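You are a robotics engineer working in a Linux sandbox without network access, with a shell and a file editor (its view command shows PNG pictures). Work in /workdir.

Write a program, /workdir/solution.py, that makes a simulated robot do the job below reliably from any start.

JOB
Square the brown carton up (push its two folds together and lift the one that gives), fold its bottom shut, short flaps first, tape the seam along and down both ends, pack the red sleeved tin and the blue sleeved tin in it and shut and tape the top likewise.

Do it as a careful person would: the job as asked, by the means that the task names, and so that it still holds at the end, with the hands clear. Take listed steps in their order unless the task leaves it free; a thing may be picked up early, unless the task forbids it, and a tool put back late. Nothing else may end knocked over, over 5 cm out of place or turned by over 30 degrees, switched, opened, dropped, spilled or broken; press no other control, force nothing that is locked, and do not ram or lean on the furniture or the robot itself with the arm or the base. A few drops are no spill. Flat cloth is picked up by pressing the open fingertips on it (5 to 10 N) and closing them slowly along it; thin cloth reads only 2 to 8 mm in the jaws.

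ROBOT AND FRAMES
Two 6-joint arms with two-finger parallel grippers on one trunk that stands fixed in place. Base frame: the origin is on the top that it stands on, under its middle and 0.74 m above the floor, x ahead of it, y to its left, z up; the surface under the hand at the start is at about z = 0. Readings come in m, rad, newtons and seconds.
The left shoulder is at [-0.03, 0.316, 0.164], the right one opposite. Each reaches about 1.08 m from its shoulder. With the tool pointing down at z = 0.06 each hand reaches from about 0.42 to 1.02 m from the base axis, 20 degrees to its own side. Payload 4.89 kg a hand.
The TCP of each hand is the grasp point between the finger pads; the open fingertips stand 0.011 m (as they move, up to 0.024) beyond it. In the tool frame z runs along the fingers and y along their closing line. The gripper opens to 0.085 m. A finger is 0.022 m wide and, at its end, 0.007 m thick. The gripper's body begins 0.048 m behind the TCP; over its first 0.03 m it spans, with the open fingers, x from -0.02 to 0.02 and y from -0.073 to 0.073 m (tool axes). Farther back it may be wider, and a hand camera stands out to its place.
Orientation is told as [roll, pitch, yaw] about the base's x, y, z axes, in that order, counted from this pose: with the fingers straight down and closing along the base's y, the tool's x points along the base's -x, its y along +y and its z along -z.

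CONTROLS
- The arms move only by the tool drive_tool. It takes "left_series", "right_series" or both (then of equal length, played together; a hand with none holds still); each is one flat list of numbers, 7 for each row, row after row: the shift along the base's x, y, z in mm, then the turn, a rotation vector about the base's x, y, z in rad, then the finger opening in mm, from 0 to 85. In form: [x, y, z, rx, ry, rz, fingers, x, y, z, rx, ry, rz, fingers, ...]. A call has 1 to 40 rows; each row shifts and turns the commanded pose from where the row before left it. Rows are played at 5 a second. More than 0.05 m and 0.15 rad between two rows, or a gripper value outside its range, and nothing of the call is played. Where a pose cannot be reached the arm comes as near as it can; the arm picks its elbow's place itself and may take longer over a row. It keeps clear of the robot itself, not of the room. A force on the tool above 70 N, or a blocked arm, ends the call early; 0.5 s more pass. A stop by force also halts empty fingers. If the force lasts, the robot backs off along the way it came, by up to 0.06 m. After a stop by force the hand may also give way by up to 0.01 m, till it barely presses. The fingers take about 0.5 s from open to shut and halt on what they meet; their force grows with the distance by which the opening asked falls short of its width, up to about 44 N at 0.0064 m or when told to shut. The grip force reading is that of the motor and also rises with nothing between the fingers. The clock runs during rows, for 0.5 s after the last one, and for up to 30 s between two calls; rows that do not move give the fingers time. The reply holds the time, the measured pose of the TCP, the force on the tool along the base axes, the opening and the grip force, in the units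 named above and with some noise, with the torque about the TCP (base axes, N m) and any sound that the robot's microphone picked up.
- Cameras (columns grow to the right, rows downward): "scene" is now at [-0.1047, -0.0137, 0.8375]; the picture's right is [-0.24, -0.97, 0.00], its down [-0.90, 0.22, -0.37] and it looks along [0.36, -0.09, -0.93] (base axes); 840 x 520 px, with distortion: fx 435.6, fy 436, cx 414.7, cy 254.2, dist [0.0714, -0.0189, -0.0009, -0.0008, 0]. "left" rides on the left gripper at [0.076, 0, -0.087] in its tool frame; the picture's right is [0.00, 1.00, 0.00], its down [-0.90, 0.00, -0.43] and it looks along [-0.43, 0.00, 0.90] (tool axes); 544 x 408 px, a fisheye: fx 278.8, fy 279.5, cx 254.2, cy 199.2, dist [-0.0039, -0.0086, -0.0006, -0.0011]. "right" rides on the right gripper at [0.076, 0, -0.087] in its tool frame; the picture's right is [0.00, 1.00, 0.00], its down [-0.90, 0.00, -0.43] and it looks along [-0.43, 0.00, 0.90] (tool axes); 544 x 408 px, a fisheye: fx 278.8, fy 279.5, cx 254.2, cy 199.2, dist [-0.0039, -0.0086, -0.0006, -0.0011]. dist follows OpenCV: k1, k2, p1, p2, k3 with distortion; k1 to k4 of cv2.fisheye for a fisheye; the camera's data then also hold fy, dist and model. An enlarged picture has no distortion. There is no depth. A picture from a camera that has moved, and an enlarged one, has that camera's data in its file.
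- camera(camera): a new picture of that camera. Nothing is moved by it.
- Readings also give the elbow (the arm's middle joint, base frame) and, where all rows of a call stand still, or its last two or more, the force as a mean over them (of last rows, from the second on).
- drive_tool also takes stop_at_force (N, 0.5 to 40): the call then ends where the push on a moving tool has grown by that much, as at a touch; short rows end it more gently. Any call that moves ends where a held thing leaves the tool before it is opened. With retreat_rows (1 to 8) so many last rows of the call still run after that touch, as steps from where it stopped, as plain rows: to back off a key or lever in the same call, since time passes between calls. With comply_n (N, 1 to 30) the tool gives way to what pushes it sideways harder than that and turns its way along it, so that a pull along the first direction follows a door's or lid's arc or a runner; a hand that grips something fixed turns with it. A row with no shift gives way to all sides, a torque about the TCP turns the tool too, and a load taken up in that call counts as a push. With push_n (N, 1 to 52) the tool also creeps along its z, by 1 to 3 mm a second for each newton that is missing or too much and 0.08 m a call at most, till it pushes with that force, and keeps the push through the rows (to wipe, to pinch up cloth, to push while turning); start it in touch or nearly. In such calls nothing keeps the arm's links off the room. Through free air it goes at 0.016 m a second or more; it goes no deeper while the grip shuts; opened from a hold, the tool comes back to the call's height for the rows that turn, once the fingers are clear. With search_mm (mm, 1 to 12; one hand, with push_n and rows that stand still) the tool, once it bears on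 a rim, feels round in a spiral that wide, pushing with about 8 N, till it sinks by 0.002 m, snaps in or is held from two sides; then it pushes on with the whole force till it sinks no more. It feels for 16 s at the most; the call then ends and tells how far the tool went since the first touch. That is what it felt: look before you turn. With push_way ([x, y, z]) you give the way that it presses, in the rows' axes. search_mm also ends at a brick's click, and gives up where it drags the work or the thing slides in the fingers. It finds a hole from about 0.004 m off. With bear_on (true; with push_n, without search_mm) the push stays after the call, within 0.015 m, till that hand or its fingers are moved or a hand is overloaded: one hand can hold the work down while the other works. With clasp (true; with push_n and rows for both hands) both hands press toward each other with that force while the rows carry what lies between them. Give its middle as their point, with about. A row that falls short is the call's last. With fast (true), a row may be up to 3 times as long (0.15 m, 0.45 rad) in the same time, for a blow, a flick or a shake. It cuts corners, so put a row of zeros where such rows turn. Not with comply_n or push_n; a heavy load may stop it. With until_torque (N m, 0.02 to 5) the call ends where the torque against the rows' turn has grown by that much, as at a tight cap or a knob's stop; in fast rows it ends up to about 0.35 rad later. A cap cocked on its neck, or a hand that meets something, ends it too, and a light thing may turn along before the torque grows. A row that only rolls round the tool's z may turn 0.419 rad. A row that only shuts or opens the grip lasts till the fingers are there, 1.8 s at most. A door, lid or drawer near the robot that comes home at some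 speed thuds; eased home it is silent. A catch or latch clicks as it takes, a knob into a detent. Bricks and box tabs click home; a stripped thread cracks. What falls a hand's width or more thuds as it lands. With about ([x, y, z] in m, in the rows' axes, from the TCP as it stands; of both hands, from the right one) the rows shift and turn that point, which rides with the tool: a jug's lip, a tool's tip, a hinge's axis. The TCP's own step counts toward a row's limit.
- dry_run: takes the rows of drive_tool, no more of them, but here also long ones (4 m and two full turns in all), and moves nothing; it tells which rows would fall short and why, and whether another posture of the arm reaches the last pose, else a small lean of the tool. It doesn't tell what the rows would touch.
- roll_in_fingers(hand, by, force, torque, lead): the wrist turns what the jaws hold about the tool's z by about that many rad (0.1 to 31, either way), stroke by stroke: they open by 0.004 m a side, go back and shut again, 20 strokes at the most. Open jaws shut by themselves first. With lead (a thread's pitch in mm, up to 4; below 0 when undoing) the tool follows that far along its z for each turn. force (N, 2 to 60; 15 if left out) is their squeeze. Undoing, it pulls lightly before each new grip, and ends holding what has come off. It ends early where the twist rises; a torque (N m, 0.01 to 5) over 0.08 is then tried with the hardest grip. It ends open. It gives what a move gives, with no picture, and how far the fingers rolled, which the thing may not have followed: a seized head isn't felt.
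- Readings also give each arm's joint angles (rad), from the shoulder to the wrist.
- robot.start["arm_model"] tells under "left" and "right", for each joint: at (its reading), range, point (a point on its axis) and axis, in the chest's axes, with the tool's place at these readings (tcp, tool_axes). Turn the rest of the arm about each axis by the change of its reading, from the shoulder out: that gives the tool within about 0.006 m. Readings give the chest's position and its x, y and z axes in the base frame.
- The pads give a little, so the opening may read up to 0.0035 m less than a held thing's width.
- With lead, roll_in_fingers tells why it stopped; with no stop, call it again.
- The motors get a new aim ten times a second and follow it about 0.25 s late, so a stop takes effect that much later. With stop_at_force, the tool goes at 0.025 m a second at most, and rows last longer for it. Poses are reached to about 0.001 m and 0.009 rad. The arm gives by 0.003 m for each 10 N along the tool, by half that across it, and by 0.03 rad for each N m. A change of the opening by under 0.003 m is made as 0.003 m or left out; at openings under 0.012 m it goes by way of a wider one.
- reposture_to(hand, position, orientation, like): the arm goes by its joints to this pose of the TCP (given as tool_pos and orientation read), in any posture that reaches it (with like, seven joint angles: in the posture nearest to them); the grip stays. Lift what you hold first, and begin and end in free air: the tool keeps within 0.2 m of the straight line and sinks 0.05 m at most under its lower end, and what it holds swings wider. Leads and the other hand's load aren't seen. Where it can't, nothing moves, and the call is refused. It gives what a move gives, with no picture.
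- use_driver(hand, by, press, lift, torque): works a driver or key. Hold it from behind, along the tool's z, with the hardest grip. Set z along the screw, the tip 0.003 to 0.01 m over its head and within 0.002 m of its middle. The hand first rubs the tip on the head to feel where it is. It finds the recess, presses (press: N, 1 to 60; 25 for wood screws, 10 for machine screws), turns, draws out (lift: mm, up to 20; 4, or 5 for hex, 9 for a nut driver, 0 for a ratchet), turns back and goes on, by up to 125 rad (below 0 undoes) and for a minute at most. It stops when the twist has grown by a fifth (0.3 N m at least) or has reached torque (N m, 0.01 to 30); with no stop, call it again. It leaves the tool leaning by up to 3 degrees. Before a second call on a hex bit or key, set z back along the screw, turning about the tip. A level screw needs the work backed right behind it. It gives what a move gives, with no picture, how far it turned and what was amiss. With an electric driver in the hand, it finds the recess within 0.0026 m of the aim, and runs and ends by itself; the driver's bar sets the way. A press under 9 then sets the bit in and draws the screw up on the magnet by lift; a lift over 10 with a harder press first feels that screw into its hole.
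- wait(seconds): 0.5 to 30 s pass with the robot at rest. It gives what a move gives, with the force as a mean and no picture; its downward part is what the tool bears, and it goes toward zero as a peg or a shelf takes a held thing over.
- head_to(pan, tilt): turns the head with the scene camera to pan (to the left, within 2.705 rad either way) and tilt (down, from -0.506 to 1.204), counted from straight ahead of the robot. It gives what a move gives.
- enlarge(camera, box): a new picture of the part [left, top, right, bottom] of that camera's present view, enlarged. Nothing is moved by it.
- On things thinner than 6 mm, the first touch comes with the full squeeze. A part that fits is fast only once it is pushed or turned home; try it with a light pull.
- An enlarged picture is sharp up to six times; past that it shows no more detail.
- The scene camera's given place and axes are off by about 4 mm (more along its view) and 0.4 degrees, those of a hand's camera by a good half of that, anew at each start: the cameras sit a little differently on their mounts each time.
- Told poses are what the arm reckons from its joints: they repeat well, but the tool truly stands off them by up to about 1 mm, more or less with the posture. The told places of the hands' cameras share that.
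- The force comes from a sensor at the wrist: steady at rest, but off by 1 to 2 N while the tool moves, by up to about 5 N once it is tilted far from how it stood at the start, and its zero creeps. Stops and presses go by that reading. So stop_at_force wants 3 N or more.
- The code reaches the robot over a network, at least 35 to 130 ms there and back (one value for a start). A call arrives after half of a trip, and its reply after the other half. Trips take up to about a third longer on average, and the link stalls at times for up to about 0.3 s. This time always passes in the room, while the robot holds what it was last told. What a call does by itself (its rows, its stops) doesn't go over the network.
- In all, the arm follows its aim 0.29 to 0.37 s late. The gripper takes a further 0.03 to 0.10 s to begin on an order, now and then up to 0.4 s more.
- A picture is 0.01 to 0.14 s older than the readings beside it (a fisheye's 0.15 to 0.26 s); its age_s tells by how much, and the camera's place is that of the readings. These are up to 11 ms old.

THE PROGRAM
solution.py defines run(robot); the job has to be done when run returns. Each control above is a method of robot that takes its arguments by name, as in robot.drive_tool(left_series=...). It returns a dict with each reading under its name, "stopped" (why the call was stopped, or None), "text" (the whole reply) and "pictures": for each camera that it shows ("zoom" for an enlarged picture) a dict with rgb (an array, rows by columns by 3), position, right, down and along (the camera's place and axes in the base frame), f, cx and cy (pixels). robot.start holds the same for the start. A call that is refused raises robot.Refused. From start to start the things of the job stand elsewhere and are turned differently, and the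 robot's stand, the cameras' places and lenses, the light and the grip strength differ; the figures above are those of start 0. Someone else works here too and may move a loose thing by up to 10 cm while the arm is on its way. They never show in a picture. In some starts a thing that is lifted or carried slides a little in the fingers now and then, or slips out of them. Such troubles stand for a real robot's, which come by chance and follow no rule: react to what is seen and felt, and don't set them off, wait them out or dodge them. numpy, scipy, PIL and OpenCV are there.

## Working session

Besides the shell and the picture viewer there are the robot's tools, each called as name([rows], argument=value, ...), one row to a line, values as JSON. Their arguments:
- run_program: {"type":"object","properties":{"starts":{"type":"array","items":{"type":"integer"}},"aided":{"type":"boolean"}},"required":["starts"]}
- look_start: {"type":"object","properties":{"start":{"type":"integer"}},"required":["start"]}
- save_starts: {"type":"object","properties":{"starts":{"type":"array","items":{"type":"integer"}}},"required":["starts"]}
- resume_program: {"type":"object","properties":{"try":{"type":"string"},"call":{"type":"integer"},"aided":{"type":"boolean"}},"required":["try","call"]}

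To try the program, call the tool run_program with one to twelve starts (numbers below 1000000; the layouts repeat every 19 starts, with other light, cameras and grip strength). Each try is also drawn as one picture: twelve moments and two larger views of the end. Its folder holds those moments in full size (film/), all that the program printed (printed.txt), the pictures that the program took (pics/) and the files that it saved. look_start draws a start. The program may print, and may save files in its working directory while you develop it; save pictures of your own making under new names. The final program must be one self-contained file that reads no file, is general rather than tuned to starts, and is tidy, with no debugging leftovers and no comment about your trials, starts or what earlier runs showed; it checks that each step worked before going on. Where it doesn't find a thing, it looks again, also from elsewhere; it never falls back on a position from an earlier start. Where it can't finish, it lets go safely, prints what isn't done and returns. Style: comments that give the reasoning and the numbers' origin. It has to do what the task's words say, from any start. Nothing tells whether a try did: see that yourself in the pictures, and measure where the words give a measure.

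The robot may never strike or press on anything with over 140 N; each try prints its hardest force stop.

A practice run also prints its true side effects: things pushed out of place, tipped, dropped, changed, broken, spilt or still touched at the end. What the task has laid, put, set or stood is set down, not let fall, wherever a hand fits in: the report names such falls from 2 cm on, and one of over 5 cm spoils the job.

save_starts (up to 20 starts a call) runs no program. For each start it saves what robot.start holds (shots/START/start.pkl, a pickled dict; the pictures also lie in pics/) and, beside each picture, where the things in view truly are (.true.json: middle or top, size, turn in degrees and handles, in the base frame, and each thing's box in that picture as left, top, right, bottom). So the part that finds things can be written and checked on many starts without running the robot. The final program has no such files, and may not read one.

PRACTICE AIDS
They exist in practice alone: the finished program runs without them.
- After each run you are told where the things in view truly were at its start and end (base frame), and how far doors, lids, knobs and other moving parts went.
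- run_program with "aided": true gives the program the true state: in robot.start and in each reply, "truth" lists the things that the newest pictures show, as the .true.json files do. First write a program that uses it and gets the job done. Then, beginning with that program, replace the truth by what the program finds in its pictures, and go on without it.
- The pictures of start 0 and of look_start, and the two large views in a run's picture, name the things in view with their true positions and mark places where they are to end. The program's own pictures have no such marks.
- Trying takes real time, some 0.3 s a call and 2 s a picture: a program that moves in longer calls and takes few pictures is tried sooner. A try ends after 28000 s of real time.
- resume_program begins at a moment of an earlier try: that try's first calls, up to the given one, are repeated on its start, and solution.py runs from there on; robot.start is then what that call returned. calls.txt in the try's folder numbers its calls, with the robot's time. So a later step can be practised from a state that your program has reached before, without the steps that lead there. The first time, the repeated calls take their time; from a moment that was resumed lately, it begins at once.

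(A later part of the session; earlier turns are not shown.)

run_program(starts=[1], aided=true)

```text
start 1: the program ran to its end; ended at 42 s after 26 calls; force stops 0; side effects: none; picture: runs/018_start1/film.png
truly, at the start (base frame, m): brown carton middle [0.305, 0.1, 0.002], turned -83.0 degrees; red sleeved tin middle [0.218, 0.287, 0.021], turned -137.0 degrees; brown carton inside top [0.261, 0.095, 0.079], turned -83.0 degrees; blue sleeved tin middle [0.439, 0.297, 0.021], turned -126.0 degrees; leaflet middle [0.578, -0.007, 0.133], turned -95.0 degrees; flat strap middle [0.418, 0.75, 0.015], turned -90.0 degrees; flat strap middle [0.466, 0.75, 0.015], turned -90.0 degrees; brown carton left top flap middle [0.386, 0.135, 0.008], turned to 0.0 degrees (shut 90.0, open 0.0); brown carton front top flap middle [0.393, 0.111, 0.002], turned to 0.0 degrees (shut 90.0, open 0.0); brown carton back top flap middle [0.411, -0.038, 0.011], turned to 0.0 degrees (shut 90.0, open 0.0); leaflet middle [0.597, 0.75, 0.133], turned -90.0 degrees; brown carton left wall middle [0.302, 0.125, 0.008], turned to 2.0 degrees (shut 90.0, open 0.0); brown carton back wall middle [0.323, -0.049, 0.011], turned to 178.0 degrees (shut 90.0, open 0.0); tack pin middle [0.324, 0.495, 0.025], turned -90.0 degrees; tack pin middle [0.281, 0.495, 0.025], turned -90.0 degrees; tack pin middle [0.238, 0.495, 0.025], turned -90.0 degrees
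truly, at the end (base frame, m): brown carton middle [0.3, 0.046, 0.002], turned -90.0 degrees; red sleeved tin middle [0.218, 0.287, 0.021], turned -137.0 degrees; brown carton inside top [0.256, 0.046, 0.079], turned -90.0 degrees; blue sleeved tin middle [0.439, 0.297, 0.021], turned -126.0 degrees; brown carton back wall middle [0.301, -0.088, 0.074], turned to 152.9 degrees (shut 90.0, open 0.0); brown carton right wall middle [0.301, -0.122, 0.036], turned to 27.1 degrees (shut 90.0, open 0.0); brown carton back bottom flap middle [0.212, -0.088, 0.074], turned to 0.0 degrees (shut 90.0, open 0.0); brown carton back top flap middle [0.39, -0.087, 0.074], turned to 0.0 degrees (shut 90.0, open 0.0); red tape gun middle [0.229, -0.25, 0.029], turned -18.0 degrees; thumb nut middle [0.281, 0.395, 0.018], turned -90.0 degrees; thumb nut middle [0.324, 0.395, 0.018], turned -90.0 degrees; brown carton right bottom flap middle [0.216, -0.122, 0.036], turned to -0.0 degrees (shut 90.0, open 0.0); brown carton right top flap middle [0.386, -0.121, 0.036], turned to -0.0 degrees (shut 90.0, open 0.0); thumb nut middle [0.238, 0.395, 0.018], turned -90.0 degrees; brown carton left wall middle [0.3, 0.08, 0.04], turned to 27.1 degrees (shut 90.0, open 0.0); thumb nut middle [0.195, 0.395, 0.018], turned -90.0 degrees
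truly, parts that move: brown carton left top flap turns from 90 (shut) to 0 (open) degrees: 0 at the start, 0 to 0 on the way, 0 at the end; brown carton front top flap turns from 90 (shut) to 0 (open) degrees: 0 at the start, 0 to 0 on the way, 0 at the end; brown carton back top flap turns from 90 (shut) to 0 (open) degrees: 0 at the start, 0 to 0 on the way, 0 at the end; brown carton left wall turns from 90 (shut) to 0 (open) degrees: 2 at the start, 2 to 81.9 on the way, 27.1 at the end; brown carton back wall turns from 90 (shut) to 0 (open) degrees: 178 at the start, 98.1 to 178 on the way, 152.9 at the end; brown carton left bottom flap turns from 90 (shut) to 0 (open) degrees: 0 at the start, 0 to 0 on the way, 0 at the end; brown carton front bottom flap turns from 90 (shut) to 0 (open) degrees: 0 at the start, 0 to 0.1 on the way, 0.1 at the end; brown carton back bottom flap turns from 90 (shut) to 0 (open) degrees: 0 at the start, 0 to 0 on the way, 0 at the end
op=0.0 back_bottom=0.0 front_top=0.0 front_bottom=0.0 right_top=-0.0 right_bottom=-0.0 {'centre': [0.306, 0.095, 0.002], 'size': [0.2, 0.101, 0.004], 'yaw': -83.0, 'tilt': 0}
slid t=20 |l p[300,96,26] F[0.0,2.5,-2.4] M[-0.11,0.0,0.03] w50.4 |r p[301,-211,153] F[0.0,-1.2,-0.7] M[-0.06,0.05,0.05] w50.4
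 left_wall=63.0 left_top=0.0 left_bottom=0.0 back_wall=117.0 right_top=-0.0 right_bottom=-0.0 back_top=0.0 back_bottom=0.0 front_top=0.0 front_bottom=0.1 {'centre': [0.3, -0.024, 0.005], 'size': [0.2, 0.101, 0.004], 'yaw': -90.0, 'tilt': 1}
80 t=22 |l p[300,99,25] F[-0.5,4.1,-2.0] M[-0.04,-0.06,0.06] w50.4 |r p[301,-162,168] F[-0.4,-3.8,7.1] M[0.09,0.13,-0.01] w50.4
 left_wall=81.9 left_top=0.0 left_bottom=0.0 back_wall=98.1 right_top=-0.0 right_bottom=-0.0 back_top=0.0 back_bottom=0.0 front_top=0.0 front_bottom=0.1 right_wall=81.9 {'centre': [0.3, -0.021, 0.005], 'size': [0.2, 0.101, 0.004], 'yaw': -90.0, 'tilt': 2}
left off t=26 |l p[300,257,167] F[-0.7,0.9,-1.1] M[-0.17,-0.08,0.02] w50.4 |r p[300,-162,166] F[0.6,0.0,-0.2] M[-0.03,0.08,0.05] w50.0
 back_wall=152.9 right_wall=27.1 back_bottom=0.0 back_top=0.0 right_bottom=-0.0 right_top=-0.0 left_wall=27.1 left_top=0.0 left_bottom=0.0 {'centre': [0.3, 0.046, 0.002], 'size': [0.2, 0.101, 0.004], 'yaw': -90.0, 'tilt': 0}
100 t=29 |r p[301,-110,166] F[0.4,-0.5,-0.5] M[0.07,0.06,0.01] w50.0
 back_wall=152.9 back_top=0.0 back_bottom=0.0 right_bottom=-0.0 left_wall=27.1 left_top=0.0 left_bottom=0.0 {'centre': [0.3, 0.046, 0.002], 'size': [0.2, 0.101, 0.004], 'yaw': -90.0, 'tilt': 0}
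120 t=31 |r p[301,-62,148] F[0.3,-1.1,-0.1] M[0.14,0.05,0.01] w50.0
 back_wall=152.9 back_top=0.0 back_bottom=0.0 right_bottom=-0.0 left_wall=27.1 left_top=0.0 left_bottom=0.0 front_top=0.0 front_bottom=0.1 {'centre': [0.3, 0.046, 0.002], 'size': [0.2, 0.101, 0.004], 'yaw': -90.0, 'tilt': 0}
135 t=33 |r p[301,-30,124] F[0.4,-0.2,0.2] M[-0.02,0.05,0.02] w50.0
 back_wall=152.9 back_top=0.0 back_bottom=0.0 left_wall=27.1 right_bottom=-0.0 left_top=0.0 left_bottom=0.0 front_top=0.0 front_bottom=0.1 {'centre': [0.3, 0.046, 0.002], 'size': [0.2, 0.101, 0.004], 'yaw': -90.0, 'tilt': 0}
wait t=36 |r p[301,-30,124] F[0.4,-0.3,0.1] M[-0.01,0.05,0.02] w50.0
back t=42 |r p[301,-189,211] F[0.9,-0.2,-1.4] M[0.05,0.14,0.02] w50.0
 back_wall=152.9 back_top=0.0 back_bottom=0.0 left_wall=27.1 right_bottom=-0.0 left_top=0.0 left_bottom=0.0 front_top=0.0 front_bottom=0.1 {'centre': [0.3, 0.046, 0.002], 'size': [0.2, 0.101, 0.004], 'yaw': -90.0, 'tilt': 0}
```

```bash
cd /workdir && head -7 runs/018_start1/printed.txt; cat runs/018_start1/calls.txt | tr '\n' ';'
```

```text
 left_top=0.0 front_top=0.0 back_top=0.0 left_wall=2.0 back_wall=178.0 {'centre': [0.305, 0.1, 0.002], 'size': [0.2, 0.101, 0.004], 'yaw': -83.0, 'tilt': 0}
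sq t=10 |l p[291,212,24] F[-2.3,11.0,-0.5] M[0.01,-0.09,0.04] w50.4 |r p[339,-164,29] F[1.2,-10.5,-1.0] M[-0.11,-0.01,0.03] w50.0
10 t=12 |l p[291,213,24] F[-2.1,12.5,-0.5] M[0.08,-0.08,0.05] w50.4 |r p[338,-162,50] F[1.7,-12.6,-0.7] M[-0.13,0.03,0.05] w50.0
 left_wall=2.0 back_wall=178.0 left_bottom=0.0 left_top=0.0 front_bottom=0.0 front_top=0.0 back_top=0.0 back_bottom=0.0 {'centre': [0.305, 0.1, 0.008], 'size': [0.2, 0.101, 0.004], 'yaw': -83.0, 'tilt': 3}
60 t=17 |l p[291,211,23] F[-0.5,5.3,-2.1] M[-0.06,-0.03,0.06] w50.4 |r p[329,-89,153] F[0.9,-3.8,2.0] M[0.01,0.04,-0.02] w50.4
 left_wall=62.6 left_top=0.0 left_bottom=0.0 back_wall=117.5 back_top=0.0 back_bottom=0.0 front_top=0.0 front_bottom=0.0 right_top=-0.0 right_bottom=-0.0 {'centre': [0.306, 0.095, 0.002], 'size': [0.2, 0.101, 0.004], 'yaw': -83.0, 'tilt': 0}
slid t=20 |l p[300,96,26] F[0.0,2.5,-2.4] M[-0.11,0.0,0.03] w50.4 |r p[301,-211,153] F[0.0,-1.2,-0.7] M[-0.06,0.05,0.05] w50.4
1 1.2 s head_to;2 1.3 s camera;3 6.3 s drive_tool;4 7.5 s drive_tool;5 9.5 s drive_tool;6 11.8 s drive_tool;7 11.9 s camera;8 16.7 s drive_tool;9 16.8 s camera;10 19.8 s drive_tool;11 19.9 s camera;12 22.2 s drive_tool;13 22.3 s camera;14 26.3 s drive_tool;15 26.4 s camera;16 28.8 s drive_tool;17 28.9 s camera;18 31.3 s drive_tool;19 31.4 s camera;20 33.4 s drive_tool;21 33.5 s camera;22 33.6 s camera;23 33.7 s enlarge;24 36.3 s wait;25 42.1 s drive_tool;26 42.1 s camera;
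```

```bash
cd /workdir
dev/mk.sh <<'E'
def run(robot):
    b=Bot(robot); A=np.array; o=A([0.3,-0.02,0]); u=-Y; t=X; b.grip={'left':50,'right':50}
    q=A([-0.011,0,0.0212])
    def Lp(d=0,z=0.002,LL=20): return at(o-u*(0.1-d)+Z*z,frame(lean(u,rad(LL)),-u),q)
    def c(th): return o+u*(0.1+0.15*np.cos(rad(th)))+Z*(0.004+0.15*np.sin(rad(th)))
    def Rp(th,d=0,z=0.002): return at(c(th)-u*d+Z*z,frame(lean(-u,rad(15)),u),q)
    b.cmd['left']=Lp(-0.002,0.009); b.cmd['right']=Rp(80,0,-0.003)
    b.go(right=[Rp(th,0,0.001) for th in range(80,24,-5)]+[Rp(25,-0.01,0.03)],step=0.012); b.cam(); b.carton('rel')
    # straddle: inner finger's inner tip edge on the top wall
    def S(th,z=0,ln=20,d=0):
        R=frame(lean(-u,rad(ln)),-t); sg=-np.sign(R[:,1]@u)
        return at(c(th)-u*(0.05*np.cos(rad(ln))-0.005-d)+Z*(0.004+z),R,[0,sg*0.025,0.0212])
    b.go(right=[S(30,0.03,d=0.012)]); b.go(right=S(25,0.0,d=0.003),step=0.006); b.rep('on')
    b.zoom(o+u*0.1+Z*0.08,0.17); b.carton()
    b.go(right=[S(th,0.002) for th in range(30,81,5)],step=0.012); b.rep('80'); b.cam(); b.carton()
    b.go(right=S(85,-0.004),step=0.004); b.rep('85'); b.cam(); b.carton()
    b.go(left=[Lp(-0.02,0.01),Lp(-0.07,0.03),Lp(-0.16,0.15)],step=0.015); b.rep('left off'); b.cam(); b.carton()
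    for a,e in((90,101),(105,121),(125,136)):
        b.go(right=[S(th,-0.004,20-max(0,th-100)*0.3) for th in range(a,e,5)],step=0.01); b.rep(str(e-1),['right']); b.cam(); b.carton()
    b.zoom(o+Z*0.08,0.2); b.wait(2); b.rep('wait',['right'])
    b.go(right=[S(th,-0.002,20-max(0,th-100)*0.3) for th in range(130,84,-5)]+[S(80,0.005,d=0.01),S(80,0.04,d=0.02)],step=0.01); b.rep('back',['right']); b.cam(); b.carton()
E
python3 dev/mock.py 1 "[-0.4,-0.3,2.6,2.3,1.3,-2]" "[0.1,-0.5,2.4,1.8,1.3,-1.4]"
```

```text
mock done 10 calls; q {'left': [-0.855, -0.442, 2.235, 1.671, 1.328, -2.47], 'right': [-0.067, -0.698, 2.427, 1.694, 1.1, 0.025]}!! line 13 right (-0.012, 'camera-shoulder', 12) [-0.54 -0.77  2.6   1.58  1.17 -0.49]
!! line 13 right (-0.029, 'camera-shoulder', 6) [-0.52 -0.7   2.7   1.75  1.17 -0.47]
!! line 15 right (-0.026, 'camera-shoulder', 0) [ 0.02 -0.62  2.51  1.91  1.1   0.13]
```

```bash
cd /workdir && sed -i 's/R=frame(lean(-u,rad(ln)),-t)/R=frame(lean(-u,rad(ln)),t)/' solution.py && python3 dev/mock.py 1 "[-0.4,-0.3,2.6,2.3,1.3,-2]" "[0.1,-0.5,2.4,1.8,1.3,-1.4]"
```

```text
mock done 10 calls; q {'left': [-0.855, -0.442, 2.235, 1.671, 1.328, -2.47], 'right': [0.174, -0.586, 2.355, 1.809, 1.348, -2.863]}!! line 13 right (-0.5, 'limit5', 10) [-0.26 -0.72  2.59  1.81  1.35  2.97]
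!! line 15 right (-0.5, 'limit5', 3) [ 0.25 -0.5   2.42  1.98  1.35 -2.78]
```

```bash
cd /workdir && cat >> dev/xlib.py <<'E'
def tiplen(op): return np.interp(op,[0,30,50,70,85],[0.024,0.0236,0.0215,0.017,0.011])
def sup(R,op,n,f=None):
    P=np.array([[x,s*(op/2000+y),tiplen(op)] for x in(-0.011,0.011) for y in(0,0.007) for s in((f,) if f else(1,-1))])
    d=P@R.T@n; return P[d>d.max()-1e-4].mean(0)
E
dev/mk.sh <<'E'
def run(robot):
    b=Bot(robot); A=np.array; o=A([0.3,-0.02,0]); u=-Y; t=X; b.grip={'left':50,'right':50}
    q=A([-0.011,0,0.0212])
    def Lp(d=0,z=0.002,LL=20): return at(o-u*(0.1-d)+Z*z,frame(lean(u,rad(LL)),-u),q)
    def c(th): return o+u*(0.1+0.15*np.cos(rad(th)))+Z*(0.004+0.15*np.sin(rad(th)))
    def Rp(th,d=0,z=0.002): return at(c(th)-u*d+Z*z,frame(lean(-u,rad(15)),u),q)
    b.cmd['left']=Lp(-0.002,0.009); b.cmd['right']=Rp(80,0,-0.003)
    b.go(right=[Rp(th,0,0.001) for th in range(80,24,-5)]+[Rp(25,-0.01,0.03)],step=0.012); b.cam(); b.carton('rel')
    # straddle: inner finger's inner tip edge on the top wall
    def S(th,z=0,ln=20,d=0):
        R=rot(Y,rad(15))@frame(lean(-u,rad(ln)),-t); sg=-np.sign(R[:,1]@u)
        return at(c(th)-u*(0.05*np.cos(rad(ln))-0.005-d)+Z*(0.004+z),R,sup(R,50,-Z,sg))
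    b.go(right=[S(30,0.03,d=0.012)]); b.go(right=S(25,0.0,d=0.003),step=0.006); b.rep('on')
    b.zoom(o+u*0.1+Z*0.08,0.17); b.carton()
    b.go(right=[S(th,0.002) for th in range(30,81,5)],step=0.012); b.rep('80'); b.cam(); b.carton()
    b.go(right=S(85,-0.004),step=0.004); b.rep('85'); b.cam(); b.carton()
    b.go(left=[Lp(-0.02,0.01),Lp(-0.07,0.03),Lp(-0.16,0.15)],step=0.015); b.rep('left off'); b.cam(); b.carton()
    for a,e in((90,101),(105,121),(125,136)):
        b.go(right=[S(th,-0.004,20-max(0,th-100)*0.3) for th in range(a,e,5)],step=0.01); b.rep(str(e-1),['right']); b.cam(); b.carton()
    b.zoom(o+Z*0.08,0.2); b.wait(2); b.rep('wait',['right'])
    b.go(right=[S(th,-0.002,20-max(0,th-100)*0.3) for th in range(130,84,-5)]+[S(80,0.005,d=0.01),S(80,0.04,d=0.02)],step=0.01); b.rep('back',['right']); b.cam(); b.carton()
E
python3 dev/mock.py 1 "[-0.4,-0.3,2.6,2.3,1.3,-2]" "[0.1,-0.5,2.4,1.8,1.3,-1.4]"
```

```text
mock done 10 calls; q {'left': [-0.855, -0.442, 2.235, 1.671, 1.328, -2.47], 'right': [-0.055, -0.532, 2.313, 1.493, 1.114, 0.041]}
```

resume_program(try="018_start1", call=12, aided=true)

```text
start 1: the program ran to its end; ended at 61 s after 22 calls; force stops 0; side effects: none; picture: runs/019_start1/film.png
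truly, at the start (base frame, m): brown carton middle [0.305, 0.1, 0.002], turned -83.0 degrees; red sleeved tin middle [0.218, 0.287, 0.021], turned -137.0 degrees; brown carton inside top [0.261, 0.095, 0.079], turned -83.0 degrees; blue sleeved tin middle [0.439, 0.297, 0.021], turned -126.0 degrees; leaflet middle [0.578, -0.007, 0.133], turned -95.0 degrees; flat strap middle [0.418, 0.75, 0.015], turned -90.0 degrees; flat strap middle [0.466, 0.75, 0.015], turned -90.0 degrees; brown carton left top flap middle [0.386, 0.135, 0.008], turned to 0.0 degrees (shut 90.0, open 0.0); brown carton front top flap middle [0.393, 0.111, 0.002], turned to 0.0 degrees (shut 90.0, open 0.0); brown carton back top flap middle [0.411, -0.038, 0.011], turned to 0.0 degrees (shut 90.0, open 0.0); leaflet middle [0.597, 0.75, 0.133], turned -90.0 degrees; brown carton left wall middle [0.302, 0.125, 0.008], turned to 2.0 degrees (shut 90.0, open 0.0); brown carton back wall middle [0.323, -0.049, 0.011], turned to 178.0 degrees (shut 90.0, open 0.0); tack pin middle [0.324, 0.495, 0.025], turned -90.0 degrees; tack pin middle [0.281, 0.495, 0.025], turned -90.0 degrees; tack pin middle [0.238, 0.495, 0.025], turned -90.0 degrees
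truly, at the end (base frame, m): brown carton middle [0.302, -0.01, 0.004], turned -90.0 degrees; red sleeved tin middle [0.218, 0.287, 0.021], turned -137.0 degrees; brown carton inside top [0.257, -0.008, 0.081], turned -90.0 degrees; blue sleeved tin middle [0.439, 0.297, 0.021], turned -126.0 degrees; brown carton back wall middle [0.301, -0.142, 0.079], turned to 153.2 degrees (shut 90.0, open 0.0); brown carton back bottom flap middle [0.212, -0.141, 0.079], turned to 0.0 degrees (shut 90.0, open 0.0); brown carton back top flap middle [0.39, -0.142, 0.079], turned to 0.0 degrees (shut 90.0, open 0.0); brown carton right bottom flap middle [0.216, -0.176, 0.042], turned to -0.0 degrees (shut 90.0, open 0.0); thumb nut middle [0.281, 0.395, 0.018], turned -90.0 degrees; thumb nut middle [0.324, 0.395, 0.018], turned -90.0 degrees; thumb nut middle [0.238, 0.395, 0.018], turned -90.0 degrees; red tape gun middle [0.228, -0.253, 0.029], turned -19.0 degrees; thumb nut middle [0.195, 0.395, 0.018], turned -90.0 degrees; tack pin middle [0.281, 0.45, 0.025], turned -90.0 degrees; tack pin middle [0.324, 0.45, 0.025], turned -90.0 degrees; tack pin middle [0.238, 0.45, 0.025], turned -90.0 degrees
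truly, parts that move: brown carton left top flap turns from 90 (shut) to 0 (open) degrees: 0 at the start, 0 to 0 on the way, 0 at the end; brown carton front top flap turns from 90 (shut) to 0 (open) degrees: 0 at the start, 0 to 0.5 on the way, 0.5 at the end; brown carton back top flap turns from 90 (shut) to 0 (open) degrees: 0 at the start, 0 to 0 on the way, 0 at the end; brown carton left wall turns from 90 (shut) to 0 (open) degrees: 2 at the start, 2 to 81.9 on the way, 26.8 at the end; brown carton back wall turns from 90 (shut) to 0 (open) degrees: 178 at the start, 98.1 to 178 on the way, 153.2 at the end; brown carton left bottom flap turns from 90 (shut) to 0 (open) degrees: 0 at the start, 0 to 0 on the way, 0 at the end; brown carton front bottom flap turns from 90 (shut) to 0 (open) degrees: 0 at the start, 0 to 0.1 on the way, 0.1 at the end; brown carton back bottom flap turns from 90 (shut) to 0 (open) degrees: 0 at the start, 0 to 0 on the way, 0 at the end
7.1 left_bottom=0.0 left_top=0.0 right_bottom=-0.0 back_bottom=0.0 back_top=0.0 front_bottom=0.1 front_top=0.5 {'centre': [0.302, -0.008, 0.012], 'size': [0.2, 0.101, 0.004], 'yaw': -90.0, 'tilt': 6}
80 t=39 |l p[300,99,27] F[-0.3,1.8,2.7] M[-0.2,-0.03,-0.02] w50.4 |r p[293,-134,171] F[0.8,-0.7,-0.5] M[0.1,0.12,0.0] w50.0
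 left_wall=20.9 back_wall=159.1 left_bottom=0.0 left_top=0.0 back_bottom=0.0 back_top=0.0 front_bottom=0.1 front_top=0.5 right_bottom=-0.0 {'centre': [0.302, -0.01, 0.008], 'size': [0.2, 0.101, 0.004], 'yaw': -90.0, 'tilt': 4}
85 t=41 |l p[300,99,27] F[-0.5,1.3,3.1] M[-0.16,-0.04,0.0] w50.4 |r p[293,-122,168] F[0.9,-0.6,0.3] M[0.03,0.08,0.01] w50.0
 left_wall=21.1 back_wall=158.9 left_bottom=0.0 left_top=0.0 back_bottom=0.0 back_top=0.0 front_bottom=0.1 front_top=0.5 right_bottom=-0.0 {'centre': [0.302, -0.01, 0.008], 'size': [0.2, 0.101, 0.004], 'yaw': -90.0, 'tilt': 4}
left off t=45 |l p[300,257,167] F[-0.1,0.5,-1.0] M[-0.11,-0.02,-0.04] w50.4 |r p[293,-122,168] F[0.8,-0.7,0.3] M[0.05,0.07,-0.01] w50.0
 back_wall=153.2 back_bottom=0.0 back_top=0.0 right_bottom=-0.0 left_wall=26.8 left_bottom=0.0 front_bottom=0.1 left_top=0.0 {'centre': [0.302, -0.01, 0.004], 'size': [0.2, 0.101, 0.004], 'yaw': -90.0, 'tilt': 1}
100 t=47 |r p[293,-83,165] F[0.1,-0.7,0.3] M[0.01,0.02,-0.02] w50.0
 back_wall=153.2 back_bottom=0.0 back_top=0.0 left_wall=26.8 right_bottom=-0.0 left_bottom=0.0 left_top=0.0 front_bottom=0.1 front_top=0.5 {'centre': [0.302, -0.01, 0.004], 'size': [0.2, 0.101, 0.004], 'yaw': -90.0, 'tilt': 1}
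120 t=50 |r p[294,-31,151] F[0.4,-0.5,-0.3] M[0.04,0.04,-0.01] w50.0
 left_wall=26.8 back_wall=153.2 left_bottom=0.0 left_top=0.0 back_bottom=0.0 back_top=0.0 front_bottom=0.1 front_top=0.5 right_bottom=-0.0 {'centre': [0.302, -0.01, 0.004], 'size': [0.2, 0.101, 0.004], 'yaw': -90.0, 'tilt': 1}
135 t=52 |r p[295,2,129] F[0.4,-0.9,-0.4] M[0.08,0.06,-0.02] w50.0
 left_wall=26.8 left_bottom=0.0 left_top=0.0 front_bottom=0.1 back_wall=153.2 front_top=0.5 back_bottom=0.0 back_top=0.0 right_bottom=-0.0 {'centre': [0.302, -0.01, 0.004], 'size': [0.2, 0.101, 0.004], 'yaw': -90.0, 'tilt': 1}
wait t=54 |r p[295,2,129] F[0.2,-1.0,-0.2] M[0.09,0.02,-0.02] w50.0
back t=61 |r p[294,-155,210] F[0.6,-0.1,-0.3] M[0.02,0.09,0.0] w50.0
 left_wall=26.8 left_bottom=0.0 left_top=0.0 front_bottom=0.1 back_wall=153.2 front_top=0.5 back_bottom=0.0 back_top=0.0 right_bottom=-0.0 {'centre': [0.302, -0.01, 0.004], 'size': [0.2, 0.101, 0.004], 'yaw': -90.0, 'tilt': 1}
```

```bash
cd /workdir && cut -c1-330 $(ls -d runs/* | tail -1)/printed.txt | head -9; python3 dev/mont.py last 2 700 zoom
```

```text
rel left_wall=35.3 left_top=0.0 left_bottom=0.0 back_wall=144.7 back_top=0.0 back_bottom=0.0 front_top=0.0 front_bottom=0.1 right_bottom=-0.0 {'centre': [0.3, -0.021, 0.002], 'size': [0.2, 0.101, 0.004], 'yaw': -90.0, 'tilt': 0}
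on t=34 |l p[300,100,26] F[-0.4,3.2,1.5] M[-0.06,-0.05,-0.03] w50.4 |r p[294,-248,86] F[1.7,-1.4,3.8] M[0.06,0.11,0.0] w51.1
 left_wall=12.9 back_wall=167.1 left_bottom=0.0 left_top=0.0 right_bottom=-0.0 back_bottom=0.0 back_top=0.0 front_bottom=0.1 front_top=0.5 {'centre': [0.302, -0.008, 0.012], 'size': [0.2, 0.101, 0.004], 'yaw': -90.0, 'tilt': 6}
80 t=39 |l p[300,99,27] F[-0.3,1.8,2.7] M[-0.2,-0.03,-0.02] w50.4 |r p[293,-134,171] F[0.8,-0.7,-0.5] M[0.1,0.12,0.0] w50.0
 left_wall=20.9 back_wall=159.1 left_bottom=0.0 left_top=0.0 back_bottom=0.0 back_top=0.0 front_bottom=0.1 front_top=0.5 right_bottom=-0.0 {'centre': [0.302, -0.01, 0.008], 'size': [0.2, 0.101, 0.004], 'yaw': -90.0, 'tilt': 4}
85 t=41 |l p[300,99,27] F[-0.5,1.3,3.1] M[-0.16,-0.04,0.0] w50.4 |r p[293,-122,168] F[0.9,-0.6,0.3] M[0.03,0.08,0.01] w50.0
 left_wall=21.1 back_wall=158.9 left_bottom=0.0 left_top=0.0 back_bottom=0.0 back_top=0.0 front_bottom=0.1 front_top=0.5 right_bottom=-0.0 {'centre': [0.302, -0.01, 0.008], 'size': [0.2, 0.101, 0.004], 'yaw': -90.0, 'tilt': 4}
left off t=45 |l p[300,257,167] F[-0.1,0.5,-1.0] M[-0.11,-0.02,-0.04] w50.4 |r p[293,-122,168] F[0.8,-0.7,0.3] M[0.05,0.07,-0.01] w50.0
 back_wall=153.2 back_bottom=0.0 back_top=0.0 right_bottom=-0.0 left_wall=26.8 left_bottom=0.0 front_bottom=0.1 left_top=0.0 {'centre': [0.302, -0.01, 0.004], 'size': [0.2, 0.101, 0.004], 'yaw': -90.0, 'tilt': 1}
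/workdir/runs/019_start1 2
```

View /workdir/v/a.png

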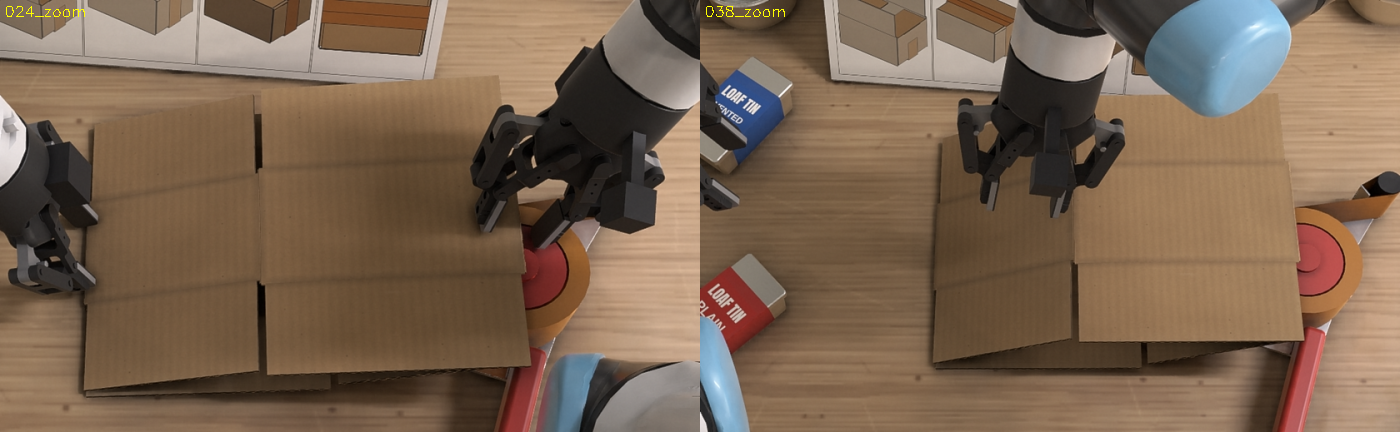

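```bash
cd /workdir
dev/mk.sh <<'E'
def run(robot):
    b=Bot(robot); A=np.array; o=A([0.3,0.06,0]); u=-Y; t=X; b.grip={'left':50,'right':50}
    q=A([-0.011,0,0.0212])
    def Lp(d=0,z=0.002,LL=20): return at(o-u*(0.1-d)+Z*z,frame(lean(u,rad(LL)),-u),q)
    def c(th): return o+u*(0.1+0.15*np.cos(rad(th)))+Z*(0.004+0.15*np.sin(rad(th)))
    def Rp(th,d=0,z=0.002): return at(c(th)-u*d+Z*z,frame(lean(-u,rad(15)),u),q)
    b.go(left=Lp(0,0.0075),right=Rp(60,0,0.001),step=0.012)
    b.go(right=[Rp(th,0,0.0) for th in range(65,81,5)],left=Lp(-0.002,0.0075),step=0.012)
    b.go(right=[Rp(th,0,0.001) for th in range(80,29,-5)]+[Rp(30,-0.01,0.03)],step=0.012); b.cam(); b.carton('rel')
    def S(th,z=0,ln=25,d=0):
        R=rot(Y,rad(15))@frame(lean(-u,rad(ln)),-t); sg=-np.sign(R[:,1]@u)
        return at(c(th)-u*(0.05*np.cos(rad(ln))-0.005-d)+Z*(0.004+z),R,sup(R,50,-Z,sg))
    b.go(right=[S(35,0.04,d=-0.012)]); b.go(right=S(35,0.006,d=-0.012),step=0.01); b.rep('on')
    b.go(right=[S(th,0.006) for th in range(35,81,5)],step=0.012); b.rep('80'); b.cam(); b.carton()
    o=A([0.3,-0.03,0])
    b.go(right=S(80,0.004),left=Lp(-0.002,0.0075),step=0.012)
    b.go(right=S(85,-0.004),step=0.004); b.rep('85'); b.cam(); b.carton()
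    b.go(left=[Lp(-0.02,0.01),Lp(-0.07,0.03),Lp(-0.16,0.15)],step=0.015); b.rep('left off'); b.cam(); b.carton()
    for a,e in((90,111),(115,136)):
        b.go(right=[S(th,-0.004,25-max(0,th-100)*0.3) for th in range(a,e,5)],step=0.01); b.rep(str(e-1),['right']); b.cam(); b.carton()
    b.zoom(o+Z*0.08,0.2); b.wait(2); b.rep('wait',['right'])
    b.go(right=[S(th,-0.002,25-max(0,th-100)*0.3) for th in range(130,84,-5)]+[S(80,0.005,d=-0.01),S(80,0.04,d=-0.02)],step=0.01); b.rep('back',['right']); b.cam(); b.carton()
E
python3 dev/mock.py 1 "[-0.2,-0.3,2.6,2.3,1.3,-2]" "[0.3,-0.4,2.4,1.8,1.3,-1.2]"
```

```text
mock done 12 calls; q {'left': [-0.193, -0.66, 2.487, 1.757, 1.228, -1.776], 'right': [0.185, -0.365, 2.26, 1.722, 1.094, 0.201]}
```

resume_program(try="018_start1", call=8, aided=true)

```text
start 1: the program ran to its end; ended at 59 s after 22 calls; force stops 0; side effects: none; picture: runs/020_start1/film.png
truly, at the start (base frame, m): brown carton middle [0.305, 0.1, 0.002], turned -83.0 degrees; red sleeved tin middle [0.218, 0.287, 0.021], turned -137.0 degrees; brown carton inside top [0.261, 0.095, 0.079], turned -83.0 degrees; blue sleeved tin middle [0.439, 0.297, 0.021], turned -126.0 degrees; leaflet middle [0.578, -0.007, 0.133], turned -95.0 degrees; flat strap middle [0.418, 0.75, 0.015], turned -90.0 degrees; flat strap middle [0.466, 0.75, 0.015], turned -90.0 degrees; brown carton left top flap middle [0.386, 0.135, 0.008], turned to 0.0 degrees (shut 90.0, open 0.0); brown carton front top flap middle [0.393, 0.111, 0.002], turned to 0.0 degrees (shut 90.0, open 0.0); brown carton back top flap middle [0.411, -0.038, 0.011], turned to 0.0 degrees (shut 90.0, open 0.0); leaflet middle [0.597, 0.75, 0.133], turned -90.0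 degrees; brown carton left wall middle [0.302, 0.125, 0.008], turned to 2.0 degrees (shut 90.0, open 0.0); brown carton back wall middle [0.323, -0.049, 0.011], turned to 178.0 degrees (shut 90.0, open 0.0); tack pin middle [0.324, 0.495, 0.025], turned -90.0 degrees; tack pin middle [0.281, 0.495, 0.025], turned -90.0 degrees; tack pin middle [0.238, 0.495, 0.025], turned -90.0 degrees
truly, at the end (base frame, m): brown carton middle [0.301, -0.025, 0.007], turned -89.0 degrees; red sleeved tin middle [0.218, 0.287, 0.021], turned -137.0 degrees; brown carton inside top [0.257, -0.021, 0.084], turned -89.0 degrees; blue sleeved tin middle [0.439, 0.297, 0.021], turned -126.0 degrees; brown carton back wall middle [0.303, -0.154, 0.088], turned to 152.4 degrees (shut 90.0, open 0.0); brown carton back bottom flap middle [0.214, -0.155, 0.088], turned to 0.0 degrees (shut 90.0, open 0.0); brown carton back top flap middle [0.392, -0.153, 0.088], turned to 0.0 degrees (shut 90.0, open 0.0); brown carton right bottom flap middle [0.218, -0.191, 0.052], turned to -0.0 degrees (shut 90.0, open 0.0); thumb nut middle [0.281, 0.395, 0.018], turned -90.0 degrees; thumb nut middle [0.324, 0.395, 0.018], turned -90.0 degrees; brown carton left wall middle [0.301, 0.011, 0.044], turned to 27.6 degrees (shut 90.0, open 0.0); thumb nut middle [0.238, 0.395, 0.018], turned -90.0 degrees; red tape gun middle [0.229, -0.25, 0.029], turned -18.0 degrees; brown carton left bottom flap middle [0.216, 0.01, 0.044], turned to 0.0 degrees (shut 90.0, open 0.0); thumb nut middle [0.195, 0.395, 0.018], turned -90.0 degrees; brown carton left top flap middle [0.386, 0.012, 0.044], turned to 0.0 degrees (shut 90.0, open 0.0)
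truly, parts that move: brown carton left top flap turns from 90 (shut) to 0 (open) degrees: 0 at the start, 0 to 0 on the way, 0 at the end; brown carton front top flap turns from 90 (shut) to 0 (open) degrees: 0 at the start, 0 to 0 on the way, 0 at the end; brown carton back top flap turns from 90 (shut) to 0 (open) degrees: 0 at the start, 0 to 0 on the way, 0 at the end; brown carton left wall turns from 90 (shut) to 0 (open) degrees: 2 at the start, 2 to 81.6 on the way, 27.6 at the end; brown carton back wall turns from 90 (shut) to 0 (open) degrees: 178 at the start, 98.4 to 178 on the way, 152.4 at the end; brown carton left bottom flap turns from 90 (shut) to 0 (open) degrees: 0 at the start, 0 to 0 on the way, 0 at the end; brown carton front bottom flap turns from 90 (shut) to 0 (open) degrees: 0 at the start, 0 to 0.2 on the way, 0.2 at the end; brown carton back bottom flap turns from 90 (shut) to 0 (open) degrees: 0 at the start, 0 to 0 on the way, 0 at the end
rel left_wall=28.8 left_top=0.0 left_bottom=0.0 back_wall=151.2 back_top=0.0 back_bottom=0.0 front_top=0.0 front_bottom=0.2 right_bottom=-0.0 {'centre': [0.3, 0.06, 0.002], 'size': [0.2, 0.101, 0.004], 'yaw': -90.0, 'tilt': 0}
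on t=32 |l p[300,179,24] F[-1.1,1.1,-0.6] M[-0.16,-0.14,0.04] w50.4 |r p[292,-142,111] F[1.0,-0.6,0.0] M[0.03,0.12,0.05] w50.0
80 t=36 |l p[300,179,24] F[-1.0,1.2,-0.7] M[-0.18,-0.14,0.03] w50.4 |r p[291,-57,173] F[0.4,-0.8,-0.4] M[0.08,0.06,-0.06] w50.0
 left_wall=28.1 back_wall=151.9 left_top=0.0 left_bottom=0.0 back_bottom=0.0 back_top=0.0 right_bottom=-0.0 front_top=0.0 front_bottom=0.2 {'centre': [0.3, 0.06, 0.002], 'size': [0.2, 0.101, 0.004], 'yaw': -90.0, 'tilt': 0}
85 t=40 |l p[299,88,26] F[-1.1,2.9,3.1] M[-0.19,-0.2,0.05] w50.4 |r p[292,-134,164] F[0.8,-0.4,0.2] M[-0.02,0.06,0.04] w50.0
 left_wall=27.6 back_wall=152.5 back_bottom=0.0 left_bottom=0.0 left_top=0.0 back_top=0.0 front_bottom=0.2 front_top=0.0 right_bottom=-0.0 {'centre': [0.301, -0.025, 0.007], 'size': [0.2, 0.101, 0.004], 'yaw': -89.0, 'tilt': 3}
left off t=44 |l p[300,247,167] F[0.1,1.3,-0.7] M[-0.2,0.02,-0.04] w50.4 |r p[292,-134,164] F[0.8,-0.5,0.1] M[0.01,0.06,0.02] w50.0
 back_wall=152.4 back_bottom=0.0 back_top=0.0 right_bottom=-0.0 left_wall=27.6 left_bottom=0.0 front_bottom=0.2 left_top=0.0 front_top=0.0 {'centre': [0.301, -0.025, 0.007], 'size': [0.2, 0.101, 0.004], 'yaw': -89.0, 'tilt': 3}
110 t=47 |r p[292,-68,158] F[0.1,-0.9,0.4] M[0.02,0.01,-0.02] w50.0
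 back_wall=152.4 back_bottom=0.0 left_wall=27.6 back_top=0.0 left_bottom=0.0 left_top=0.0 front_bottom=0.2 right_bottom=-0.0 front_top=0.0 {'centre': [0.301, -0.025, 0.007], 'size': [0.2, 0.101, 0.004], 'yaw': -89.0, 'tilt': 3}
135 t=50 |r p[294,-10,126] F[0.1,-0.8,0.0] M[0.04,0.01,-0.03] w50.0
 left_wall=27.6 left_bottom=0.0 left_top=0.0 front_bottom=0.2 back_wall=152.4 front_top=0.0 back_bottom=0.0 back_top=0.0 right_bottom=-0.0 {'centre': [0.301, -0.025, 0.007], 'size': [0.2, 0.101, 0.004], 'yaw': -89.0, 'tilt': 3}
wait t=53 |r p[293,-10,126] F[0.3,-0.5,0.1] M[0.0,0.03,-0.02] w50.0
back t=59 |r p[292,-127,206] F[0.9,-0.3,-1.3] M[0.07,0.15,0.03] w50.0
 left_wall=27.6 left_bottom=0.0 left_top=0.0 front_bottom=0.2 back_wall=152.4 front_top=0.0 back_bottom=0.0 back_top=0.0 right_bottom=-0.0 {'centre': [0.301, -0.025, 0.007], 'size': [0.2, 0.101, 0.004], 'yaw': -89.0, 'tilt': 3}
```

```bash
cd /workdir
dev/mk.sh <<'E'
def run(robot):
    b=Bot(robot); A=np.array; o=A([0.3,-0.03,0]); u=-Y; t=X; b.grip={'left':50,'right':50}
    q=A([-0.011,0,0.0212])
    def Lp(d=0,z=0.002,LL=25): return at(o-u*(0.1-d)+Z*z,frame(lean(u,rad(LL)),-u),q)
    def c(th): return o+u*(0.1+0.15*np.cos(rad(th)))+Z*(0.004+0.15*np.sin(rad(th)))
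    def Rp(th,d=0,z=0.002): return at(c(th)-u*d+Z*z,frame(lean(-u,rad(15)),u),q)
    b.go(left=Lp(0,0.004,10),right=Rp(65,0,0.001),step=0.012)
    b.go(right=[Rp(th,0,-0.001) for th in range(70,91,5)],left=Lp(-0.003,0.0095),step=0.012); b.rep('90'); b.cam(); b.carton()
    b.go(right=Rp(90,0,-0.005),step=0.002); b.rep('press'); b.cam(); b.carton()
    b.go(left=[Lp(-0.02,0.01),Lp(-0.07,0.03),Lp(-0.16,0.15)],step=0.015); b.rep('left off'); b.cam(); b.carton()
    for a,e in((95,111),(115,126),(130,136)):
        b.go(right=[Rp(th,0,-0.004+0.004*(th-90)/45) for th in range(a,e,5)],step=0.01); b.rep(str(e-1),['right']); b.cam(); b.carton()
    b.zoom(o+Z*0.08,0.2); b.wait(5); b.rep('wait',['right'])
    b.go(right=[Rp(th,0,0.001) for th in range(130,79,-5)]+[Rp(80,-0.02,0.04)],step=0.01); b.rep('back',['right']); b.cam(); b.carton()
    b.wait(10); b.cam(); b.carton()
E
python3 dev/mock.py 1 "[-0.2,-0.3,2.6,2.3,1.3,-2]" "[0.3,-0.4,2.4,1.8,1.3,-1.2]"
```

```text
mock done 8 calls; q {'left': [-0.287, -0.684, 2.503, 1.688, 1.154, -1.886], 'right': [0.125, -0.555, 2.345, 1.824, 1.311, -1.441]}
```

resume_program(try="018_start1", call=8, aided=true)

```text
start 1: the program ran to its end; ended at 57 s after 20 calls; force stops 0; side effects: none; picture: runs/021_start1/film.png
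truly, at the start (base frame, m): brown carton middle [0.305, 0.1, 0.002], turned -83.0 degrees; red sleeved tin middle [0.218, 0.287, 0.021], turned -137.0 degrees; brown carton inside top [0.261, 0.095, 0.079], turned -83.0 degrees; blue sleeved tin middle [0.439, 0.297, 0.021], turned -126.0 degrees; leaflet middle [0.578, -0.007, 0.133], turned -95.0 degrees; flat strap middle [0.418, 0.75, 0.015], turned -90.0 degrees; flat strap middle [0.466, 0.75, 0.015], turned -90.0 degrees; brown carton left top flap middle [0.386, 0.135, 0.008], turned to 0.0 degrees (shut 90.0, open 0.0); brown carton front top flap middle [0.393, 0.111, 0.002], turned to 0.0 degrees (shut 90.0, open 0.0); brown carton back top flap middle [0.411, -0.038, 0.011], turned to 0.0 degrees (shut 90.0, open 0.0); leaflet middle [0.597, 0.75, 0.133], turned -90.0 degrees; brown carton left wall middle [0.302, 0.125, 0.008], turned to 2.0 degrees (shut 90.0, open 0.0); brown carton back wall middle [0.323, -0.049, 0.011], turned to 178.0 degrees (shut 90.0, open 0.0); tack pin middle [0.324, 0.495, 0.025], turned -90.0 degrees; tack pin middle [0.281, 0.495, 0.025], turned -90.0 degrees; tack pin middle [0.238, 0.495, 0.025], turned -90.0 degrees
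truly, at the end (base frame, m): brown carton middle [0.3, -0.028, 0.002], turned -90.0 degrees; red sleeved tin middle [0.218, 0.287, 0.021], turned -137.0 degrees; brown carton inside top [0.255, -0.027, 0.079], turned -90.0 degrees; blue sleeved tin middle [0.439, 0.297, 0.021], turned -126.0 degrees; brown carton right wall middle [0.3, -0.128, 0.079], turned to 90.8 degrees (shut 90.0, open 0.0); brown carton right top flap middle [0.385, -0.129, 0.079], turned to -0.0 degrees (shut 90.0, open 0.0); brown carton right bottom flap middle [0.215, -0.128, 0.079], turned to -0.0 degrees (shut 90.0, open 0.0); brown carton back wall middle [0.3, -0.025, 0.155], turned to 89.2 degrees (shut 90.0, open 0.0); brown carton left wall middle [0.3, 0.075, 0.079], turned to 90.8 degrees (shut 90.0, open 0.0); brown carton back top flap middle [0.389, -0.026, 0.155], turned to 0.0 degrees (shut 90.0, open 0.0); brown carton back bottom flap middle [0.211, -0.025, 0.155], turned to 0.0 degrees (shut 90.0, open 0.0); red tape gun middle [0.229, -0.25, 0.029], turned -18.0 degrees; thumb nut middle [0.281, 0.395, 0.018], turned -90.0 degrees; thumb nut middle [0.324, 0.395, 0.018], turned -90.0 degrees; brown carton left bottom flap middle [0.215, 0.076, 0.079], turned to -0.0 degrees (shut 90.0, open 0.0); brown carton left top flap middle [0.385, 0.075, 0.079], turned to -0.0 degrees (shut 90.0, open 0.0)
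truly, parts that move: brown carton left top flap turns from 90 (shut) to 0 (open) degrees: 0 at the start, 0 to 0 on the way, -0 at the end; brown carton front top flap turns from 90 (shut) to 0 (open) degrees: 0 at the start, 0 to 0.1 on the way, 0.1 at the end; brown carton back top flap turns from 90 (shut) to 0 (open) degrees: 0 at the start, 0 to 0 on the way, 0 at the end; brown carton left wall turns from 90 (shut) to 0 (open) degrees: 2 at the start, 2 to 135 on the way, 90.8 at the end; brown carton back wall turns from 90 (shut) to 0 (open) degrees: 178 at the start, 45 to 178 on the way, 89.2 at the end; brown carton right wall turns from 90 (shut) to 0 (open) degrees: 62.5 at the start, 62.5 to 135 on the way, 90.8 at the end; brown carton left bottom flap turns from 90 (shut) to 0 (open) degrees: 0 at the start, 0 to 0 on the way, -0 at the end; brown carton right top flap turns from 90 (shut) to 0 (open) degrees: -0 at the start, -0 to -0 on the way, -0 at the end
 back_top=0.0 back_bottom=0.0 front_top=0.0 front_bottom=0.1 {'centre': [0.3, -0.03, 0.005], 'size': [0.2, 0.101, 0.004], 'yaw': -90.0, 'tilt': 2}
press t=24 |l p[300,92,25] F[-0.7,3.4,-1.8] M[-0.14,-0.09,0.03] w50.4 |r p[301,-145,171] F[-0.9,-2.7,12.0] M[0.25,0.21,0.03] w50.8
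 left_wall=92.6 right_wall=92.6 left_top=0.0 left_bottom=0.0 back_wall=87.4 right_top=-0.0 right_bottom=-0.0 back_top=0.0 back_bottom=0.0 front_top=0.0 front_bottom=0.1 {'centre': [0.3, -0.03, 0.005], 'size': [0.2, 0.101, 0.004], 'yaw': -90.0, 'tilt': 2}
left off t=28 |l p[299,248,165] F[-0.3,0.4,-1.2] M[-0.11,-0.02,0.0] w50.4 |r p[301,-145,171] F[-0.9,-2.4,12.2] M[0.26,0.21,0.02] w50.8
 right_wall=90.5 back_wall=89.5 right_top=-0.0 right_bottom=-0.0 back_top=0.0 back_bottom=0.0 left_wall=90.5 left_bottom=0.0 left_top=0.0 front_top=0.1 {'centre': [0.3, -0.03, 0.002], 'size': [0.2, 0.101, 0.004], 'yaw': -90.0, 'tilt': 0}
110 t=30 |r p[300,-93,162] F[0.1,0.4,7.2] M[0.2,0.07,-0.09] w50.4
 right_wall=110.7 back_wall=69.3 right_top=-0.0 right_bottom=-0.0 back_top=0.0 back_bottom=0.0 left_wall=110.7 front_top=0.1 left_bottom=0.0 front_bottom=0.1 left_top=0.0 {'centre': [0.3, -0.03, 0.002], 'size': [0.2, 0.101, 0.004], 'yaw': -90.0, 'tilt': 0}
125 t=33 |r p[300,-59,144] F[1.5,-0.4,1.6] M[0.18,0.06,-0.02] w50.0
 right_wall=126.2 back_wall=53.8 right_top=-0.0 right_bottom=-0.0 back_top=0.0 back_bottom=0.0 left_wall=126.2 front_top=0.1 front_bottom=0.1 left_bottom=0.0 left_top=0.0 {'centre': [0.3, -0.03, 0.002], 'size': [0.2, 0.101, 0.004], 'yaw': -90.0, 'tilt': 0}
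135 t=34 |r p[300,-40,129] F[0.3,-3.1,4.4] M[0.12,0.1,0.01] w50.4
 right_wall=135.0 right_top=-0.0 right_bottom=-0.0 back_wall=45.0 back_top=0.0 back_bottom=0.0 front_top=0.1 front_bottom=0.1 left_wall=135.0 left_bottom=0.0 left_top=0.0 {'centre': [0.3, -0.029, 0.002], 'size': [0.2, 0.101, 0.004], 'yaw': -90.0, 'tilt': 0}
wait t=40 |r p[300,-40,129] F[0.7,-2.1,4.4] M[0.14,0.14,0.03] w50.4
back t=46 |r p[300,-192,208] F[0.3,0.3,-0.4] M[-0.06,0.04,0.0] w50.0
 right_wall=90.8 right_top=-0.0 right_bottom=-0.0 back_wall=89.2 back_top=0.0 back_bottom=0.0 front_top=0.1 front_bottom=0.1 left_wall=90.8 left_bottom=-0.0 left_top=-0.0 {'centre': [0.3, -0.028, 0.002], 'size': [0.2, 0.101, 0.004], 'yaw': -90.0, 'tilt': 0}
 right_wall=90.8 right_top=-0.0 right_bottom=-0.0 back_wall=89.2 left_wall=90.8 back_top=0.0 back_bottom=0.0 left_bottom=-0.0 left_top=-0.0 {'centre': [0.3, -0.028, 0.002], 'size': [0.2, 0.101, 0.004], 'yaw': -90.0, 'tilt': 0}
```

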